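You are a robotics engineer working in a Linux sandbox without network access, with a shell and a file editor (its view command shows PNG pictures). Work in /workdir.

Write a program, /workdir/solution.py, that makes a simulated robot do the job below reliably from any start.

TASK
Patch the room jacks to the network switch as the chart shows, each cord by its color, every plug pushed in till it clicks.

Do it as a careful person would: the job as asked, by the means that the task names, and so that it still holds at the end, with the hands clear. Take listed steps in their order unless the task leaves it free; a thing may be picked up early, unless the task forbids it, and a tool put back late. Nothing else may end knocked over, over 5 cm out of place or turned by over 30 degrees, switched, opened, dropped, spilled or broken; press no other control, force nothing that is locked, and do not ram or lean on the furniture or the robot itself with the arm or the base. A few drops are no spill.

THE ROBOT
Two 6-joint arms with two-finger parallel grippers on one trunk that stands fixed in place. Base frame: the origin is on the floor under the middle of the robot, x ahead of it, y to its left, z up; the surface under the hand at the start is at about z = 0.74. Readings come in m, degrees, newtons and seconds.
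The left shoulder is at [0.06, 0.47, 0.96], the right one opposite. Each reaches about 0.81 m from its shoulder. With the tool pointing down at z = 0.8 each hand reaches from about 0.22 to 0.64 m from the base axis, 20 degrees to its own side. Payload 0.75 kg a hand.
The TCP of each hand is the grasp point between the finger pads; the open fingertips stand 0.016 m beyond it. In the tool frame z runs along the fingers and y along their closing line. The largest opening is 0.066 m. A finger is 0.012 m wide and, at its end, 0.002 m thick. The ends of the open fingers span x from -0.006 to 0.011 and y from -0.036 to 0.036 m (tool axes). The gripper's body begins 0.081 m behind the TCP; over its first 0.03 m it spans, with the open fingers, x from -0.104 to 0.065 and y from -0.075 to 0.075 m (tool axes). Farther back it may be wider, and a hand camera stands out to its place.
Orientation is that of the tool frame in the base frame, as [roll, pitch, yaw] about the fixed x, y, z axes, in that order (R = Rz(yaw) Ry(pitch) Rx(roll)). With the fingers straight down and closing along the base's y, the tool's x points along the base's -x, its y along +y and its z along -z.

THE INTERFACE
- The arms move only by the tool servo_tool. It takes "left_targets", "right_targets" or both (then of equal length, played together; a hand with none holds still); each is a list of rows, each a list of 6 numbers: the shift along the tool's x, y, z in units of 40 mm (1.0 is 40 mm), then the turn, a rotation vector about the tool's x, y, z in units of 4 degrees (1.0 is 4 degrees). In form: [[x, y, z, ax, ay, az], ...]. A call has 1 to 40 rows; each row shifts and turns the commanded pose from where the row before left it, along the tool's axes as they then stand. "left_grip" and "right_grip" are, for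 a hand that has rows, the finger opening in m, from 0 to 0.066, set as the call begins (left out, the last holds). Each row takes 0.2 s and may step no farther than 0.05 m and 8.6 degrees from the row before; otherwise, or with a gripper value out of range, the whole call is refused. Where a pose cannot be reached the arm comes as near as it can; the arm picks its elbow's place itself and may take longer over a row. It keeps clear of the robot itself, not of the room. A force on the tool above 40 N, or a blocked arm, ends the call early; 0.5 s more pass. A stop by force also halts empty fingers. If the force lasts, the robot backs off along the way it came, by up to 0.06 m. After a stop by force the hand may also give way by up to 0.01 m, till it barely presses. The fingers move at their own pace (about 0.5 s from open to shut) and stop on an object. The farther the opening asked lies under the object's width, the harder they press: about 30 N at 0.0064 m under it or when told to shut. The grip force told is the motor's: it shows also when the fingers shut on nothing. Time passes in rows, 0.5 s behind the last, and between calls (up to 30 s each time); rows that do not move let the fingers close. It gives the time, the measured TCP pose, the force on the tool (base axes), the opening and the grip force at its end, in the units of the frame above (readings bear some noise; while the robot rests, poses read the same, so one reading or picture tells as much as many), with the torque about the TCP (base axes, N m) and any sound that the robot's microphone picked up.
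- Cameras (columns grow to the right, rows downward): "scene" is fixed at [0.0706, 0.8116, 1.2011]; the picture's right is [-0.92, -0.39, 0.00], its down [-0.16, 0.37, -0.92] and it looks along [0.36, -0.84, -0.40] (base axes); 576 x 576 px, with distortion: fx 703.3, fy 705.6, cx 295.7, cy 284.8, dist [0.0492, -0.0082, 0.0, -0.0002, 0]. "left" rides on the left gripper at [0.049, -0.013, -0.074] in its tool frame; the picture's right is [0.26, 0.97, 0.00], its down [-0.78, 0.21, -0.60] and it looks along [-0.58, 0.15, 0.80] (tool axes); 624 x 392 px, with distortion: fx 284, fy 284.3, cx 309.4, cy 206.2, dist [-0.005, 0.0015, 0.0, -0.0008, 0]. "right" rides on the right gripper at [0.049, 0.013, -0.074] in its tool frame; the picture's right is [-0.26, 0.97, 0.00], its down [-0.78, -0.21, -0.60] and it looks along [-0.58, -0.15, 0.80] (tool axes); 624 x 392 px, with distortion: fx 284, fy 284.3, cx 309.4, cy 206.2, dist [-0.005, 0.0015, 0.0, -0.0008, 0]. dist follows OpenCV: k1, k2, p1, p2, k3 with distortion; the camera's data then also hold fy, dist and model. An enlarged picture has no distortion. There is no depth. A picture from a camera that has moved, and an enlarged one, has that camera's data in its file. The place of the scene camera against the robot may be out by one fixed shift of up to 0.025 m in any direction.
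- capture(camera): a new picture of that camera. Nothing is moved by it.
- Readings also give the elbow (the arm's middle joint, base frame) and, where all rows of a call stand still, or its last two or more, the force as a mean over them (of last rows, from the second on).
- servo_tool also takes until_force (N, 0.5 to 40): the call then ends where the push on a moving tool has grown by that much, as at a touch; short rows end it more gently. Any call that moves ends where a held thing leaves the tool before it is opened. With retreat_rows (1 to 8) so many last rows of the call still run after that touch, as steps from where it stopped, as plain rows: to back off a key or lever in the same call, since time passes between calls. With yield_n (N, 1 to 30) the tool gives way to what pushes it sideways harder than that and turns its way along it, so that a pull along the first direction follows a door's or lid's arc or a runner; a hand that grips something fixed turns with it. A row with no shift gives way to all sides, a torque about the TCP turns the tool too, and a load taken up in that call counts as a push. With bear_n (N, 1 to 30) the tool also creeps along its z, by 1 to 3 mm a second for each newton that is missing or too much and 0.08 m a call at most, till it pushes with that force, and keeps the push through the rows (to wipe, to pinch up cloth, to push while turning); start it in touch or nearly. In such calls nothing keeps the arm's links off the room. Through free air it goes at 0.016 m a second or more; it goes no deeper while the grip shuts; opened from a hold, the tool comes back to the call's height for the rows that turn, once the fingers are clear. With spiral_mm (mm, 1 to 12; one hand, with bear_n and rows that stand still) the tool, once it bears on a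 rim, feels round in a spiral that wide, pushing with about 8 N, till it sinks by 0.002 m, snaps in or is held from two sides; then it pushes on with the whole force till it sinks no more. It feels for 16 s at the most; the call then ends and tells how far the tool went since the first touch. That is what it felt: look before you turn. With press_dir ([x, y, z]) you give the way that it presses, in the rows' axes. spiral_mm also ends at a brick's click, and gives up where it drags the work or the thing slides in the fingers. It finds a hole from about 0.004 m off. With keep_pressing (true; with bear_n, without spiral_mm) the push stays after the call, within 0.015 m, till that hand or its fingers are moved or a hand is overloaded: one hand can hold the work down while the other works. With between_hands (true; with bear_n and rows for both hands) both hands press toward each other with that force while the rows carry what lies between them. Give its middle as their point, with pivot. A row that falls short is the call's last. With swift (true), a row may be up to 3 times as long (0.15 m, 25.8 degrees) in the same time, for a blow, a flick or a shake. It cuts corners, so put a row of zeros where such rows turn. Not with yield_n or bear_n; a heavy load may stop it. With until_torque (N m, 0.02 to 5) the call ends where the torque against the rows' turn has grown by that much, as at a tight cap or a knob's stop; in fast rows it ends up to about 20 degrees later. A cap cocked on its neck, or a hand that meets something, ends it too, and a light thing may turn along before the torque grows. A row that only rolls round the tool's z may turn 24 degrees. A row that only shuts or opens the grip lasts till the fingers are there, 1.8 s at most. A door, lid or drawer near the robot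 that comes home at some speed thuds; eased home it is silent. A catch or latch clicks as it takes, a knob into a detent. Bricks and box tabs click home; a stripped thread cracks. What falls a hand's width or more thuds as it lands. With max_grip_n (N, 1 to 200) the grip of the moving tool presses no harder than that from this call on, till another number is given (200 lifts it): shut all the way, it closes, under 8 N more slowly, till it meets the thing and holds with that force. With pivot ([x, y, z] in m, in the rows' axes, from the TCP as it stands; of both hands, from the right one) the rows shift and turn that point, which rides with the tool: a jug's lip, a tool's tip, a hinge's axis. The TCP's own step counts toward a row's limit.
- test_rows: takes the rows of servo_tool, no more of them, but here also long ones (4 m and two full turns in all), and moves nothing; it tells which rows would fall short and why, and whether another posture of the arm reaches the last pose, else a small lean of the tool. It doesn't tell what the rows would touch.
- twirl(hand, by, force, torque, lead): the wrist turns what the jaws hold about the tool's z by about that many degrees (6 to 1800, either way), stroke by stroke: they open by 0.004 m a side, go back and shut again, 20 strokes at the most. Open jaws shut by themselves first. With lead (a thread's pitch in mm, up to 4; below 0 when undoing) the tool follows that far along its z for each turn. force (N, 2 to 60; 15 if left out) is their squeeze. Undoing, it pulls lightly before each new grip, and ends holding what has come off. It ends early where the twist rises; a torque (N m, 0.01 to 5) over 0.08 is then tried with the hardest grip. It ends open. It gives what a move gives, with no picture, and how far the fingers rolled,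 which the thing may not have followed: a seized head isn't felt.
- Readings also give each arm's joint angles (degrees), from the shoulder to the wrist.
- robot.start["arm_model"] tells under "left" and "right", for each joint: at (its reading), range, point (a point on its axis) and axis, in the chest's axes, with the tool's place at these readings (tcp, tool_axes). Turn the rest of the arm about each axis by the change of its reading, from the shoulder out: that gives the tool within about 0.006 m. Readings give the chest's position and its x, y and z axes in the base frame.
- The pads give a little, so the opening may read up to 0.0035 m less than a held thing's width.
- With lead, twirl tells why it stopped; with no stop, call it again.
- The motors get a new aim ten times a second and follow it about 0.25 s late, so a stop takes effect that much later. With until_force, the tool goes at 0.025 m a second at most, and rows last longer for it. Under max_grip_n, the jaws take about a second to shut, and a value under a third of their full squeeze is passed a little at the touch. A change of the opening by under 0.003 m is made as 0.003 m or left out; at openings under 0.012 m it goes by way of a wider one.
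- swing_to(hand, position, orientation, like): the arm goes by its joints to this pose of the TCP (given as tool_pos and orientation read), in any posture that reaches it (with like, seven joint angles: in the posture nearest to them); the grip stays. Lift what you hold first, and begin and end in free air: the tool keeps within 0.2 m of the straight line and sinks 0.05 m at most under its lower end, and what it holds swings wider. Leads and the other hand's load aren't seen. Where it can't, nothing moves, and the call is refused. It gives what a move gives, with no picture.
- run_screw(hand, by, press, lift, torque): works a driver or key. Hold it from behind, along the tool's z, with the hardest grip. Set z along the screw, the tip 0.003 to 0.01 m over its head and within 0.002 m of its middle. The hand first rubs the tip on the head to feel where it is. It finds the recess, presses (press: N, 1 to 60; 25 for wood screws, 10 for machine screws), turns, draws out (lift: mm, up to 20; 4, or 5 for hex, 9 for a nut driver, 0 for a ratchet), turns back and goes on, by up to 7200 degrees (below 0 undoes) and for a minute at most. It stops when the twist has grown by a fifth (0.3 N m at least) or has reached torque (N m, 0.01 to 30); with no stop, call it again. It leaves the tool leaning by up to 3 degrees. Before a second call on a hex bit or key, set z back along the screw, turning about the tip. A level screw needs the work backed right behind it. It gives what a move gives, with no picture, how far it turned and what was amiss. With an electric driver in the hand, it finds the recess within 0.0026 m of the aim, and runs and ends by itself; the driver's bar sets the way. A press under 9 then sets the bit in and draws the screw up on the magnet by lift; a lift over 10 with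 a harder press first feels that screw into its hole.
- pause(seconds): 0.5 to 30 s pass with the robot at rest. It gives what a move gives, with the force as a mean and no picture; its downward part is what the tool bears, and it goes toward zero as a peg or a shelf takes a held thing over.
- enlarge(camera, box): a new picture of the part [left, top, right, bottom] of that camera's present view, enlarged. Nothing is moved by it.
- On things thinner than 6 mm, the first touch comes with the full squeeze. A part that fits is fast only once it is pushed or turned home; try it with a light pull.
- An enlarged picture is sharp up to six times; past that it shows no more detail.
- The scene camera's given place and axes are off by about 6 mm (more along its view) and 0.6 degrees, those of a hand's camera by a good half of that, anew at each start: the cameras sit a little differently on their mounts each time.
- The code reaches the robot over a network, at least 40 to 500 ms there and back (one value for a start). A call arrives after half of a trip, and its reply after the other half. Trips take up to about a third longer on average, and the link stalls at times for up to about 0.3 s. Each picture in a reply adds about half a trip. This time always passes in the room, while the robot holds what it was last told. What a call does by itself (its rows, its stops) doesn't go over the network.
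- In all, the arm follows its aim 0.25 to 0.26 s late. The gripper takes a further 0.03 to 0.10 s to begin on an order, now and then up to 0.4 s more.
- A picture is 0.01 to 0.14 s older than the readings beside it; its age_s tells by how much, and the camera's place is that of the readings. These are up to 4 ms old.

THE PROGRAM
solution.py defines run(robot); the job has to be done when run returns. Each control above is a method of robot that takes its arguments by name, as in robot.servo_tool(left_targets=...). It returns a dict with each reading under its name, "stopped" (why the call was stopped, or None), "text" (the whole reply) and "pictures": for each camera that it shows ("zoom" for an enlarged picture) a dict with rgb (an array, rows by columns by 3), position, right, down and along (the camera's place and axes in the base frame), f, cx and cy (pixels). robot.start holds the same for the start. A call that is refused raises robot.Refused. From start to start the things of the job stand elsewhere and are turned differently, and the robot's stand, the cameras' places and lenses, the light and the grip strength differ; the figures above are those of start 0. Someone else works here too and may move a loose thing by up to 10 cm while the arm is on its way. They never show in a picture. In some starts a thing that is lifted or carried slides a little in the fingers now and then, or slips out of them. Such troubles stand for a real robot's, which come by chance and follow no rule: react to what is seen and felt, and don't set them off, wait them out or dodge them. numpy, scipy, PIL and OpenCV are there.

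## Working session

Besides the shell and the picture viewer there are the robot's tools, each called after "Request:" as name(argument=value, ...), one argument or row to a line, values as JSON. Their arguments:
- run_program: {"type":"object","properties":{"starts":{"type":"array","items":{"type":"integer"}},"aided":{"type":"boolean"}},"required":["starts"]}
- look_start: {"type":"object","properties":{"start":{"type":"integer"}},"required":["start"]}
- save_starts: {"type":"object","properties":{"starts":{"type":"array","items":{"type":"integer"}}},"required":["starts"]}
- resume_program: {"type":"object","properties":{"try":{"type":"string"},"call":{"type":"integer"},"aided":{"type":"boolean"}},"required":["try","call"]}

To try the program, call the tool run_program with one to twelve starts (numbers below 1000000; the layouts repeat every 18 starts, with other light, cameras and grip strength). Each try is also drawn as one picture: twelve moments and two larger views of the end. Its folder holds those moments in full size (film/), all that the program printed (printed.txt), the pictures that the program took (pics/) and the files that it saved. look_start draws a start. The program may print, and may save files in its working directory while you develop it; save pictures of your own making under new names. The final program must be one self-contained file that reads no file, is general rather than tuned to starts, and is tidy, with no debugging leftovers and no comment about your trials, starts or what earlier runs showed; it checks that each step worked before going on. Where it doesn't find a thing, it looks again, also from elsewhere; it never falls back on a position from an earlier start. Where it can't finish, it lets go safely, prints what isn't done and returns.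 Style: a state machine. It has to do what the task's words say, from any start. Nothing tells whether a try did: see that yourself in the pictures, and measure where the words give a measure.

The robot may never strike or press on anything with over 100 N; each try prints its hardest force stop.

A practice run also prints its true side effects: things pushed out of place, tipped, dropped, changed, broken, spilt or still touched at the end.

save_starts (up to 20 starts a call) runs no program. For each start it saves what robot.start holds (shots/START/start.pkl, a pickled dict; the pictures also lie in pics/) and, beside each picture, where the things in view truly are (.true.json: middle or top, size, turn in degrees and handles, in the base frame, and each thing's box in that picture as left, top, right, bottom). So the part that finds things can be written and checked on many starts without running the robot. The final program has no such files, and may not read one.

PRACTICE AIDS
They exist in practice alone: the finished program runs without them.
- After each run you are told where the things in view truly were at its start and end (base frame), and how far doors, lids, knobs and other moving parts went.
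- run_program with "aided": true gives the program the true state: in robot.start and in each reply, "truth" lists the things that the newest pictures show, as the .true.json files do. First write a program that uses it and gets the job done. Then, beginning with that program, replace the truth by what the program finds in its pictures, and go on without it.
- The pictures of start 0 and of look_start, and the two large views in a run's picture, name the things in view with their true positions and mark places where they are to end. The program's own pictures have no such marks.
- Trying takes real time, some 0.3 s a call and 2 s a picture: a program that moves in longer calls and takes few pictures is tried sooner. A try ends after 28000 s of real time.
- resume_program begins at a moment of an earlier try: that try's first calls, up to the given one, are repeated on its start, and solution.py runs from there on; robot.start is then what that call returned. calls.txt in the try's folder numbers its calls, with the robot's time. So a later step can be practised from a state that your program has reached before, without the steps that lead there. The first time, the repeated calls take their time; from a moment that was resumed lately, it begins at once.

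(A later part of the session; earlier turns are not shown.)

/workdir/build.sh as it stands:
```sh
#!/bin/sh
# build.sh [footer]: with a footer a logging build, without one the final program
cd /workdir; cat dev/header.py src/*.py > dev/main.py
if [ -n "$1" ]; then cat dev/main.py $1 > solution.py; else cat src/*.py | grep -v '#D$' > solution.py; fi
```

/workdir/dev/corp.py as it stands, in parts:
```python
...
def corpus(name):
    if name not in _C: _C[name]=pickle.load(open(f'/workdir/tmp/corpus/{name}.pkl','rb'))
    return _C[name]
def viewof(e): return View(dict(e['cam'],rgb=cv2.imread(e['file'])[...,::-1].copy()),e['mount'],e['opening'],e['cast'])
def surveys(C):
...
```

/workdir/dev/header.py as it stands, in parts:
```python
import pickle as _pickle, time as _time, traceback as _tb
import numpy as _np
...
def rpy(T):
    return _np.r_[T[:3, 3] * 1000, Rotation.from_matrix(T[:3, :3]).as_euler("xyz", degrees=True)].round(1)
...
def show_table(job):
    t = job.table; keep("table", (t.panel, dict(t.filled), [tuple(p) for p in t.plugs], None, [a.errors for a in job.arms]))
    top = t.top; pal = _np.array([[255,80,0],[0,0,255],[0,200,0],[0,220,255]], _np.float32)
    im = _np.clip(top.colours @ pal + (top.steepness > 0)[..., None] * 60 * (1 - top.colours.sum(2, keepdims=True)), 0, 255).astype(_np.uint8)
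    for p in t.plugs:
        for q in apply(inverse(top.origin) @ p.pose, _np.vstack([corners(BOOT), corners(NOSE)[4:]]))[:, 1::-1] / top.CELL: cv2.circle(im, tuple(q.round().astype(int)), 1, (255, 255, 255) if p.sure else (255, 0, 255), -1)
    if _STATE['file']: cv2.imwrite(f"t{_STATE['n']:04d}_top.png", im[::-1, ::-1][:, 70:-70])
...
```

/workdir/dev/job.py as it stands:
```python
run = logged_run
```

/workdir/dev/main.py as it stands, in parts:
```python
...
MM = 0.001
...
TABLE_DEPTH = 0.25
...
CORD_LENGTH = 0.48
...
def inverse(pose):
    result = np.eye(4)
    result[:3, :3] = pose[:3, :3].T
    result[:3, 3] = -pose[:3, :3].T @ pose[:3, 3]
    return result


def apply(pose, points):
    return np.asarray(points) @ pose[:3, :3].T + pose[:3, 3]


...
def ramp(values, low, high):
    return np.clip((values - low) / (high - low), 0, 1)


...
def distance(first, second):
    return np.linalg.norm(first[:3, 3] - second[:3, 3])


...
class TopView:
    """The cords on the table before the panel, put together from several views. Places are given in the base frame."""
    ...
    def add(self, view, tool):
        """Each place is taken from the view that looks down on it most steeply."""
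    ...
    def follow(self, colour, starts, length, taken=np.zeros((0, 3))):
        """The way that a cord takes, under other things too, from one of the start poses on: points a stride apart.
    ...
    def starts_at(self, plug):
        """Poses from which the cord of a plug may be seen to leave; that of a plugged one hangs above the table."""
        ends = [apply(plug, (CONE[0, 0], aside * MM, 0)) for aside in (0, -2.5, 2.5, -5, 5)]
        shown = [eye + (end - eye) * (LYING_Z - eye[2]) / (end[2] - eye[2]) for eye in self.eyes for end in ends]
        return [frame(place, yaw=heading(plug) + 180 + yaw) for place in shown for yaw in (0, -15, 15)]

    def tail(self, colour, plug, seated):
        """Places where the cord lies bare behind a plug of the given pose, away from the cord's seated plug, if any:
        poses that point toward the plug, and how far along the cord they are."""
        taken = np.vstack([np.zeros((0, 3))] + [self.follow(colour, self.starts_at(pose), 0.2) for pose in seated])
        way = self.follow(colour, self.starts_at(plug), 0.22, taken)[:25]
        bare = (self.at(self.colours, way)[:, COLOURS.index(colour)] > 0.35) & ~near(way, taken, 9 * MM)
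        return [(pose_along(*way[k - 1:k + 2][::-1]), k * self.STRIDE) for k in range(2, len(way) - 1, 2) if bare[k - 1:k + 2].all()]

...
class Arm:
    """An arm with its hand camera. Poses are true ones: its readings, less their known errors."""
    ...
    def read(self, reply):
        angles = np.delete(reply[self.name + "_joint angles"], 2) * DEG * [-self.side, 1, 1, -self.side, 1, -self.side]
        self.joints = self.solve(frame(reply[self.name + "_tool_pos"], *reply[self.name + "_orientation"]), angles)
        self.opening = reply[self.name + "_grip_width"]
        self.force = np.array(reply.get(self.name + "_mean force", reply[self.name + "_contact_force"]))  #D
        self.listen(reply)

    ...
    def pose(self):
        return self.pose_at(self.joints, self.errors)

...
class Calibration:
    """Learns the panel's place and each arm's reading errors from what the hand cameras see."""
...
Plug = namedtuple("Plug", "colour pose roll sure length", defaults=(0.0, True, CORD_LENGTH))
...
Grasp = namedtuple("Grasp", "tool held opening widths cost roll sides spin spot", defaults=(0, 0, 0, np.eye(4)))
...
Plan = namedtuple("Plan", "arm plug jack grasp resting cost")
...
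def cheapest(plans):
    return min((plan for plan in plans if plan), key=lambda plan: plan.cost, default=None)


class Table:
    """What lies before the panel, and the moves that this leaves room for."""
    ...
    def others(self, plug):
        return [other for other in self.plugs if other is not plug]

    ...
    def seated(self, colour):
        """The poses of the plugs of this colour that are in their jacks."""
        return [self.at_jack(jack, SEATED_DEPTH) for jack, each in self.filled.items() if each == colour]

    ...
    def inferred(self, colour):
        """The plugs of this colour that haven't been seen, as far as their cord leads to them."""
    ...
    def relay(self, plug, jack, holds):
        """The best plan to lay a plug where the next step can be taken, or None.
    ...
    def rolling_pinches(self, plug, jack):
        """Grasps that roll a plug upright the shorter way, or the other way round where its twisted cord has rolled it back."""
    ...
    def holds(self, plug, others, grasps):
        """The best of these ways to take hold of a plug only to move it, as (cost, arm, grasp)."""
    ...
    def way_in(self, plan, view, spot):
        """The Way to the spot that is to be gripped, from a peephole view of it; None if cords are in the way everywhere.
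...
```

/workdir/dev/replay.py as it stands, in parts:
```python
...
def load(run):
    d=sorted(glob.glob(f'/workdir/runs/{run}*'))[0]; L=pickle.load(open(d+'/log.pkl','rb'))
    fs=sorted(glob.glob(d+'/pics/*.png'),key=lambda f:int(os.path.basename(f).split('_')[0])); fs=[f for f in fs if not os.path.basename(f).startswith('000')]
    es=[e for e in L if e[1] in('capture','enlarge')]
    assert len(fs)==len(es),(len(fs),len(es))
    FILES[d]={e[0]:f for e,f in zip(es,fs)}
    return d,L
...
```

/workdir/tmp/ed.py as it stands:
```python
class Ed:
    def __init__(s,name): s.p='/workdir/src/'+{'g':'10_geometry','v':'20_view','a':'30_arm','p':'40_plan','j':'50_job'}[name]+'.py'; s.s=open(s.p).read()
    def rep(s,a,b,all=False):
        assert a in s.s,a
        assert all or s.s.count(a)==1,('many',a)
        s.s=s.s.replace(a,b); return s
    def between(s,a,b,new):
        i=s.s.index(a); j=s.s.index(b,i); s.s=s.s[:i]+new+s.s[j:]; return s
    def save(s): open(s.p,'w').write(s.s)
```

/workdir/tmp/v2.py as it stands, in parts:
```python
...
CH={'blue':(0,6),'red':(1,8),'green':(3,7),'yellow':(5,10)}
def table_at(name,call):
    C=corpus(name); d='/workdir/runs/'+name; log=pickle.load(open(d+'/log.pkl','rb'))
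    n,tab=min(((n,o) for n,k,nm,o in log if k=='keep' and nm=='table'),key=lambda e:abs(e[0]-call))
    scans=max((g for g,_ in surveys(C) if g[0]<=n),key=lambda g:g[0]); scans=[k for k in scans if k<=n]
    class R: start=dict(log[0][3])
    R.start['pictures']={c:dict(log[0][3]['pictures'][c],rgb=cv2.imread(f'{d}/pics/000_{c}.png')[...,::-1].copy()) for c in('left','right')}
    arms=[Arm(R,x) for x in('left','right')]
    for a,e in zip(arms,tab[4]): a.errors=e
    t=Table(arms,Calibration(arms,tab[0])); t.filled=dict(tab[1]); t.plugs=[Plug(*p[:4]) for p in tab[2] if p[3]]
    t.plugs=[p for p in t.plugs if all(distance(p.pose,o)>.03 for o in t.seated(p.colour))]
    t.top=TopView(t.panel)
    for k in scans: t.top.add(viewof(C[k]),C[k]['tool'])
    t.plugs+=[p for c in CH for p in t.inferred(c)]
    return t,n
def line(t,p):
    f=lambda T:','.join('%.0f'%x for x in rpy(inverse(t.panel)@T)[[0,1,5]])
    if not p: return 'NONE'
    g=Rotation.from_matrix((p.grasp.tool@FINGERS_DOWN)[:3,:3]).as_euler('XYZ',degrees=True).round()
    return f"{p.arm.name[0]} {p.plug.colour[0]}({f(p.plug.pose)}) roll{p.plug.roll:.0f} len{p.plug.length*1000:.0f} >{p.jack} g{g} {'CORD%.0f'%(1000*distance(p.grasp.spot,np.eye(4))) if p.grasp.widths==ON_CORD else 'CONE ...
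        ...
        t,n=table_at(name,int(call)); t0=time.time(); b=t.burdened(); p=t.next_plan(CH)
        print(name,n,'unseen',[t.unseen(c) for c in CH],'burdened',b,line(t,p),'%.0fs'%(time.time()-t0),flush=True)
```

View /workdir/tmp/m.png

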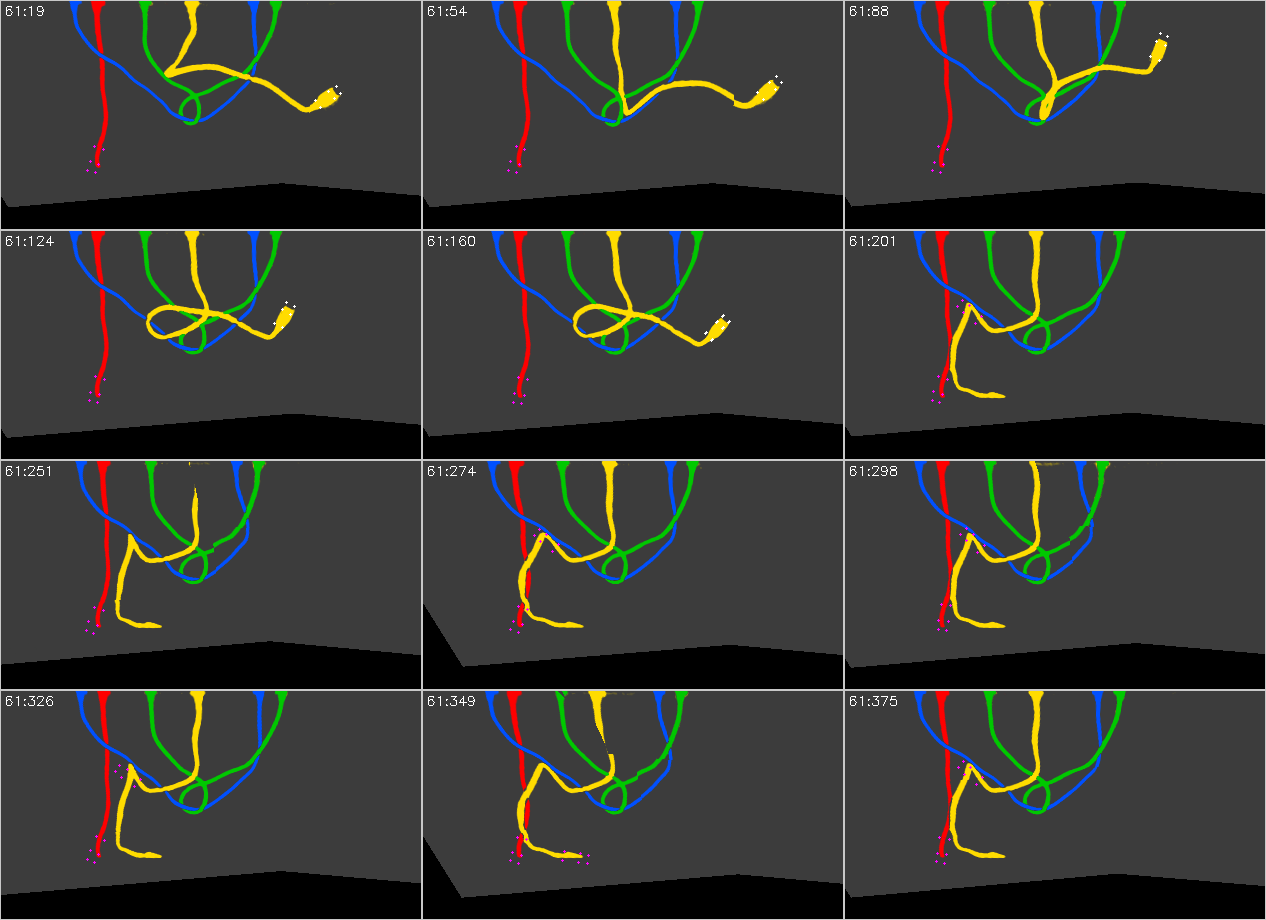

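```bash
cd /workdir/tmp; cat > e43.py <<'EOF'
from ed import Ed
v=Ed('v')
v.rep("[-24, -16, -8, -3, 0, 3, 8, 16, 24]).T","self.TURNS).T")
v.rep("- 0.8 * (turns / 24) ** 2","- np.minimum(0.8 * (turns / 24) ** 2, 4)")
v.rep('''    AXES = np.arange(-0.33''','''    # A cord's turns from stride to stride; the sharp ones show where a loop stands upright.
    TURNS = np.append(0, np.outer((1, -1), (3, 8, 16, 24, 70, 110, 145)))
    AXES = np.arange(-0.33''')
v.rep('''    def tail(self, colour, plug, seated):
        """Places where the cord lies bare behind a plug of the given pose, away from the cord's seated plug, if any:
        poses that point toward the plug, and how far along the cord they are."""
        taken = np.vstack([np.zeros((0, 3))] + [self.follow(colour, self.starts_at(pose), 0.2) for pose in seated])
''','''    def tail(self, colour, plug, seated, length):
        """Places where the cord lies bare behind a plug of the given pose, away from the seated plug at the other end
        of its length, if any: poses that point toward the plug, and how far along the cord they are."""
        taken = np.vstack([np.zeros((0, 3))] + [self.follow(colour, self.starts_at(pose), 0.45 * length) for pose in seated])
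''')
v.rep('''        hanging = len(way) > 12 and inside[len(way) - 1] < 30 * MM
        if len(way) * self.STRIDE < CORD_LENGTH * (0.15 if plug is None or hanging else 0.5):
''','''        if len(way) * self.STRIDE < CORD_LENGTH * (0.15 if plug is None else 0.3):
''')
v.rep('''        inside = apply(inverse(self.panel), way)[:, 0] + TABLE_DEPTH
        way = way[:np.argmax(np.append(inside, -1) < 0)]
''','''        way = way[:np.argmax(np.append(apply(inverse(self.panel), way)[:, 0] < -TABLE_DEPTH - 10 * MM, True))]
''')
v.save()
p=Ed('p')
p.rep("self.seated(plug.colour)):\n            spot = inverse","self.seated(plug.colour), plug.length):\n            spot = inverse")
p.between("        hanging = not plug.sure and","    def way_in(",'''        if plug.sure:
            rolling = self.holds(plug, self.others(plug), self.rolling_pinches(plug, jack)) if abs(plug.roll) > 25 else []
            return cheapest(self.relay(plug, jack, each) for each in (holds, rolling))
        hanging = apply(inverse(self.panel), plug.pose[:3, 3])[0] < 50 * MM - TABLE_DEPTH
        first, second = (self.pull, self.relay) if hanging else (self.relay, self.pull)
        return first(plug, jack, holds) or second(plug, jack, holds)

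''')
p.save()
j=Ed('j')
j.rep("if len(inferred) == sum(map(table.unseen, self.chart)):","if sum(plug.length > CORD_LENGTH / 2 for plug in inferred) == sum(map(table.unseen, self.chart)):")
j.save()
EOF
python3 e43.py; cd ..; python3 - <<'EOF'
s=open('dev/header.py').read()
s=s.replace('[tuple(p) for p in t.plugs], None, [a.errors for a in job.arms]))','[tuple(p) for p in t.plugs], (_zlib.compress((t.top.colours * 31).round().astype("u1").tobytes()), _zlib.compress((t.top.steepness > 0).tobytes()), t.top.eyes, t.top.panel, dict(t.places), [(p.arm.name, tuple(p.plug), p.jack, tuple(p.grasp), p.resting, p.cost) for p in t.tried]), [a.errors for a in job.arms]))').replace('import pickle as _pickle,','import zlib as _zlib, pickle as _pickle,')
open('dev/header.py','w').write(s)
s=open('tmp/v2.py').read()
i=s.index('def table_at'); j=s.index('def line')
s=s[:i]+'''import zlib
def table_at(name,call):
    d='/workdir/runs/'+name; log=pickle.load(open(d+'/log.pkl','rb'))
    n,tab=min(((n,o) for n,k,nm,o in log if k=='keep' and nm=='table'),key=lambda e:abs(e[0]-call))
    d0=d if os.path.exists(d+'/pics/000_left.png') and 'arm_model' in log[0][3] and name[:3] not in('032','033','034') else '/workdir/runs/031'+name[3:]
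    class R: start=dict(pickle.load(open(d0+'/log.pkl','rb'))[0][3])
    R.start['pictures']={c:dict(R.start['pictures'][c],rgb=cv2.imread(f'{d0}/pics/000_{c}.png')[...,::-1].copy()) for c in('left','right')}
    arms=[Arm(R,x) for x in('left','right')]
    for a,e in zip(arms,tab[4]): a.errors=e
    t=Table(arms,Calibration(arms,tab[0])); t.filled=dict(tab[1]); t.plugs=[Plug(*p[:4]) for p in tab[2] if p[3]]
    t.plugs=[p for p in t.plugs if all(distance(p.pose,o)>.03 for o in t.seated(p.colour))]
    t.top=top=TopView(tab[3][3] if tab[3] else t.panel)
    if tab[3]:
        top.colours=np.frombuffer(zlib.decompress(tab[3][0]),'u1').reshape(top.colours.shape).astype(np.float32)/31
        top.steepness=np.frombuffer(zlib.decompress(tab[3][1]),bool).reshape(top.steepness.shape).astype(np.float32); top.eyes=tab[3][2]; t.places=tab[3][4]
        t.tried=[Plan(arms[a=='right'],Plug(*p),j,Grasp(*g),r,c) for a,p,j,g,r,c in tab[3][5]]
    elif os.path.exists(f'/workdir/tmp/corpus/{name}.pkl'):
        C=corpus(name); scans=max((g for g,_ in surveys(C) if g[0]<=n),key=lambda g:g[0])
        for k in scans:
            if k<=n: top.add(viewof(C[k]),C[k]['tool'])
    else:
        im=np.pad(cv2.imread(f'{d}/t{n:04d}_top.png'),((0,0),(70,70),(0,0)))[::-1,::-1].astype(np.float32)
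        pal=np.array([[255,80,0],[0,0,255],[0,200,0],[0,220,255]],np.float32)
        top.colours=np.stack([ramp(np.linalg.norm(im-c,axis=2),150,30) for c in pal],-1).astype(np.float32); top.steepness=(im.max(2)>30).astype(np.float32); top.eyes=[apply(t.panel,(-.2,y,.28)) for y in(-.05,.05)]
    t.plugs+=[p for c in CH for p in t.inferred(c)]
    return t,n
'''+s[j:]
s=s.replace("'%.0fs'%(time.time()-t0),flush=True)","'%.0fs'%(time.time()-t0),[(q.colour[0],*rpy(inverse(t.panel)@q.pose)[[0,1,5]].round().astype(int).tolist(),int(q.length*1000)) for q in t.plugs if not q.sure],flush=True)")
open('tmp/v2.py','w').write(s)
EOF
./build.sh dev/job.py; python3 tmp/v2.py 034_start61:201,251,274,298,326,349 031_start52:500,518,595,702,724,803,979 031_start60:423,452
```

```text
034_start61 201 unseen [0, 0, 0, 0] burdened set() l r(-233,166,173) roll0 len216 >8 g[-0.  0. 11.] CORD108 rest -155,-9,-134 cost 17.3 3s [('r', -233, 166, 173, 216), ('y', -244, 82, -105, 420)]
034_start61 251 unseen [0, 0, 0, 0] burdened set() l r(-232,173,162) roll0 len216 >8 g[  -0.    0. -168.] CORD60 rest -146,-4,-135 cost 16.7 3s [('r', -232, 173, 162, 216), ('y', -239, 80, -99, 408)]
034_start61 274 unseen [0, 0, 0, 0] burdened set() l y(-241,84,-104) roll0 len426 >10 g[-22. -13. -61.] CORD90 rest -64,-314,-46 cost 19.3 3s [('r', -230, 171, 162, 216), ('y', -241, 84, -104, 426)]
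034_start61 298 unseen [0, 0, 0, 0] burdened set() l r(-232,172,164) roll0 len216 >8 g[-0.  0. 97.] CORD107 rest -177,127,140 cost 17.5 3s [('r', -232, 172, 164, 216), ('y', -240, 83, -101, 420)]
034_start61 326 unseen [0, 0, 0, 0] burdened set() l r(-232,173,163) roll0 len216 >8 g[  -0.    0. -171.] CORD60 rest -144,-6,-132 cost 16.7 3s [('r', -232, 173, 163, 216), ('y', -246, 83, -112, 408)]
034_start61 349 unseen [0, 0, 0, 0] burdened set() l r(-231,173,161) roll0 len216 >8 g[-0.  0. 34.] CORD105 rest -170,8,-157 cost 18.5 3s [('r', -231, 173, 161, 216), ('y', 6, 49, 5, 276)]
031_start52 500 unseen [0, 0, 0, 0] burdened set() NONE 2s [('y', -40, 25, -10, 468)]
031_start52 518 unseen [0, 0, 0, 0] burdened set() r y(-272,61,-179) roll0 len258 >10 g[ -0.   0. 176.] CORD60 rest -135,-170,-113 cost 18.9 1s [('y', -272, 61, -179, 258)]
031_start52 595 unseen [0, 0, 0, 0] burdened set() r y(-253,61,176) roll0 len240 >10 g[ -0.   0. 150.] CORD46 rest -109,-159,-87 cost 17.5 1s [('y', -253, 61, 176, 240)]
031_start52 702 unseen [0, 0, 0, 0] burdened set() r y(-190,3,9) roll0 len306 >10 g[-0.  0. -5.] CORD15 rest -115,-40,9 cost 15.1 2s [('y', -190, 3, 9, 306)]
031_start52 724 unseen [0, 0, 0, 0] burdened set() r y(-255,2,-171) roll0 len240 >10 g[ -0.   0. 178.] CORD48 rest -128,-155,-115 cost 17.6 2s [('y', -255, 2, -171, 240)]
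031_start52 803 unseen [0, 0, 0, 0] burdened set() l y(-114,12,-5) roll0 len426 >10 g[-0.  0. 11.] CORD95 rest -115,-40,-30 cost 1.6 2s [('y', -114, 12, -5, 426)]
031_start52 979 unseen [0, 0, 0, 0] burdened set() r y(-172,25,1) roll0 len336 >10 g[-0.  0. 18.] CORD48 rest -115,-40,1 cost 13.0 2s [('y', -172, 25, 1, 336)]
031_start60 423 unseen [0, 0, 0, 0] burdened set() l b(-242,-52,138) roll0 len348 >6 g[ 15. -21. 177.] CORD48 rest -160,120,88 cost 18.2 2s [('b', -238, -114, 131, 480), ('b', -242, -52, 138, 348)]
031_start60 452 unseen [0, 0, 0, 0] burdened set() r b(-242,-55,141) roll0 len480 >6 g[ -3. -25.  -8.] CORD72 rest -115,80,91 cost 18.4 2s [('b', -242, -55, 141, 480), ('b', -235, -116, 129, 342)]
```

```bash
cd /workdir/tmp; cat > e44.py <<'EOF'
from ed import Ed
v=Ed('v')
v.rep("np.select([bare, hidden], [0.5 + 0.5 * ridge, 0.6], -0.4)","np.select([bare, passed, hidden], [0.5 + 0.5 * ridge, -0.3, 0.6], -0.4)")
v.save()
EOF
python3 e44.py; cd ..; ./build.sh dev/job.py; python3 tmp/v2.py 034_start61:201,274,349 031_start52:500,518,595,702,724,803,979 031_start60:423,452 | cut -c1-220
```

```text
034_start61 201 unseen [0, 0, 0, 0] burdened set() l r(-233,167,171) roll0 len216 >8 g[-0.  0. 14.] CORD108 rest -157,-7,-137 cost 17.3 3s [('r', -233, 167, 171, 216), ('y', -240, 84, -102, 426)]
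034_start61 274 unseen [0, 0, 0, 0] burdened set() l r(-230,171,162) roll0 len216 >8 g[-0.  0. 25.] CORD106 rest -159,-6,-148 cost 18.3 3s [('r', -230, 171, 162, 216), ('y', -244, 80, -104, 432)]
034_start61 349 unseen [0, 0, 0, 0] burdened set() l y(-174,173,151) roll0 len468 >10 g[  -0.    0. -179.] CORD72 rest -145,-100,126 cost 14.0 3s [('r', -230, 174, 160, 216), ('y', -174, 173, 151, 468)]
031_start52 500 unseen [0, 0, 0, 0] burdened set() r y(-254,57,-176) roll0 len240 >10 g[ -0.   0. 165.] CORD48 rest -120,-158,-102 cost 17.5 1s [('y', -254, 57, -176, 240)]
031_start52 518 unseen [0, 0, 0, 0] burdened set() r y(-273,57,-172) roll0 len258 >10 g[ -0.   0. 165.] CORD60 rest -128,-173,-102 cost 19.0 1s [('y', -273, 57, -172, 258)]
031_start52 595 unseen [0, 0, 0, 0] burdened set() r y(-253,61,176) roll0 len240 >10 g[ -0.   0. 178.] CORD48 rest -130,-154,-115 cost 17.5 1s [('y', -253, 61, 176, 240)]
031_start52 702 unseen [0, 0, 0, 0] burdened set() r y(-250,-2,-171) roll0 len234 >10 g[ -0.   0. 166.] CORD48 rest -117,-154,-104 cost 17.3 1s [('y', -250, -2, -171, 234)]
031_start52 724 unseen [0, 0, 0, 0] burdened set() r y(-266,-1,-165) roll0 len252 >10 g[ -0.   0. 169.] CORD60 rest -128,-168,-106 cost 18.4 1s [('y', -266, -1, -165, 252)]
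031_start52 803 unseen [0, 0, 0, 0] burdened set() r y(-267,1,-172) roll0 len252 >10 g[  -0.    0. -180.] CORD60 rest -135,-165,-117 cost 18.5 1s [('y', -267, 1, -172, 252)]
031_start52 979 unseen [0, 0, 0, 0] burdened set() r y(-265,10,-170) roll0 len252 >10 g[ -0.   0. 172.] CORD60 rest -129,-168,-109 cost 18.4 1s [('y', -265, 10, -170, 252)]
031_start60 423 unseen [0, 0, 0, 0] burdened set() l b(-241,-52,135) roll0 len348 >6 g[ 16. -20. 180.] CORD48 rest -160,120,85 cost 18.1 2s [('b', -240, -117, 137, 480), ('b', -241, -52, 135, 348)]
031_start60 452 unseen [0, 0, 0, 0] burdened set() r b(-241,-50,135) roll0 len480 >6 g[ -0. -25.  -0.] CORD60 rest -130,80,85 cost 18.2 2s [('b', -241, -50, 135, 480), ('b', -239, -113, 130, 348)]
```

```bash
cd /workdir; cat build.sh; wc -l src/* solution.py; cat dev/header.py | head -80; cat dev/job.py
```

```text
#!/bin/sh
# build.sh [footer]: with a footer a logging build, without one the final program
cd /workdir; cat dev/header.py src/*.py > dev/main.py
if [ -n "$1" ]; then cat dev/main.py $1 > solution.py; else cat src/*.py | grep -v '#D$' > solution.py; fi
   162 src/10_geometry.py
   799 src/20_view.py
   270 src/30_arm.py
   507 src/40_plan.py
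   607 src/50_job.py
  2405 solution.py
  4750 total
import zlib as _zlib, pickle as _pickle, time as _time, traceback as _tb
import numpy as _np
_np.set_printoptions(precision=2, suppress=True, linewidth=200)
_LOG = []
_STATE = {"n": 0, "file": None, "shots": 0, "t": 0, "most": 1300, "began": _time.time(), "seconds": 4200}
class Budget(BaseException): pass
def extra(r):
    return [l for l in r["text"].split("\n") if not l.startswith(("stops so far", "t:", "left_", "right_", "chest", "left joints", "right joints"))]
def note(*a):
    if _STATE["file"]: print(f"[{_STATE['n']}]", *a, file=_STATE["file"], flush=True)
def rpy(T):
    return _np.r_[T[:3, 3] * 1000, Rotation.from_matrix(T[:3, :3]).as_euler("xyz", degrees=True)].round(1)
def snap(name, v, items=()):
    if not _STATE["file"]: return
    im = (255 * (v.rgb[..., ::-1] / 255.) ** 0.7).astype(_np.uint8).copy()
    for P, col in items:
        for p in v.project(P): cv2.circle(im, tuple(p.round().astype(int)), 1 if v.focal > 500 else 0, col, -1)
    cv2.imwrite(f"s{_STATE['n']:04d}_{name}.jpg", im[::-1, ::-1], [1, 88])
def plugpts(v, T):
    return apply(T, _np.vstack([e.points[::2] for e in plug_by_contrast(False)(v, T)[:4]]))
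def keep(name, obj):
    if _STATE["file"]: _LOG.append((_STATE["n"], "keep", name, _pickle.loads(_pickle.dumps(obj))))
class Recorder:
    def __init__(s, robot):
        s._r = robot; s.start = robot.start; s.Refused = robot.Refused; s.truth = robot.start.get("truth")
        _STATE["file"] = open("log.txt", "w"); s._store("start", {}, robot.start)
    def _store(s, name, k, r):
        q = dict(r); q["pictures"] = {c: {a: b for a, b in p.items() if a != "rgb"} for c, p in (r.get("pictures") or {}).items()}
        _LOG.append((_STATE["n"], name, k, q))
    def __getattr__(s, name):
        def call(**k):
            if _STATE["n"] >= _STATE["most"] or _time.time() - _STATE["began"] > _STATE["seconds"]: raise Budget()
            r = getattr(s._r, name)(**k); _STATE["n"] += 1; s._store(name, k, r)
            if r.get("truth") is not None: s.truth = r["truth"]
            if name not in ("capture", "enlarge") and extra(r): note("  !!", extra(r))
            return r
        return call
    def close(s):
        _pickle.dump(_LOG, open("log.pkl", "wb"))
def truths(job, colour):
    return [(t['centre'], t['yaw'], t['tilt']) for t in (getattr(job.robot, 'truth', None) or []) if t['name'] == colour + ' plug']
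def show_tip(job, tag):
    a = job.arm; note("  tip", tag, rpy(inverse(plug_in(job.jack, 0)) @ a.pose @ job.held), a.force.round(), a.clicked)
def show_plan(job):
    p = job.plan; g = Rotation.from_matrix((p.grasp.tool @ FINGERS_DOWN)[:3, :3]).as_euler("XYZ", degrees=True).round()
    note("PLAN", p.arm.name, p.plug.colour, rpy(inverse(job.panel) @ p.plug.pose), "jack", p.jack, "grasp", g, round(p.grasp.opening * 1000), "rest", None if p.resting is None else rpy(inverse(job.panel) @ p.resting), round(p.cost, 1), ("" if p.plug.sure else "VAGUE") + (f" ROLL{p.plug.roll:.0f}" if abs(p.plug.roll) > 20 else ""), f"TAIL{distance(p.grasp.spot, _np.eye(4)) * 1000:.0f}" if p.grasp.widths == ON_CORD else f"CONE{p.grasp.spin:.0f}" if p.grasp.widths == ON_CONE else "")
def show_table(job):
    t = job.table; keep("table", (t.panel, dict(t.filled), [tuple(p) for p in t.plugs], (_zlib.compress((t.top.colours * 31).round().astype("u1").tobytes()), _zlib.compress((t.top.steepness > 0).tobytes()), t.top.eyes, t.top.panel, dict(t.places), [(p.arm.name, tuple(p.plug), p.jack, tuple(p.grasp), p.resting, p.cost) for p in t.tried]), [a.errors for a in job.arms]))
    top = t.top; pal = _np.array([[255,80,0],[0,0,255],[0,200,0],[0,220,255]], _np.float32)
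    im = _np.clip(top.colours @ pal + (top.steepness > 0)[..., None] * 60 * (1 - top.colours.sum(2, keepdims=True)), 0, 255).astype(_np.uint8)
    for p in t.plugs:
        for q in apply(inverse(top.origin) @ p.pose, _np.vstack([corners(BOOT), corners(NOSE)[4:]]))[:, 1::-1] / top.CELL: cv2.circle(im, tuple(q.round().astype(int)), 1, (255, 255, 255) if p.sure else (255, 0, 255), -1)
    if _STATE['file']: cv2.imwrite(f"t{_STATE['n']:04d}_top.png", im[::-1, ::-1][:, 70:-70])
def logged_run(robot):
    robot = Recorder(robot)
    try: Job(robot).run()
    except Budget: note('CUT OFF'); print('cut off by the development budget')
    except Exception: note(_tb.format_exc()); raise
    finally: robot.close()
run = logged_run
```

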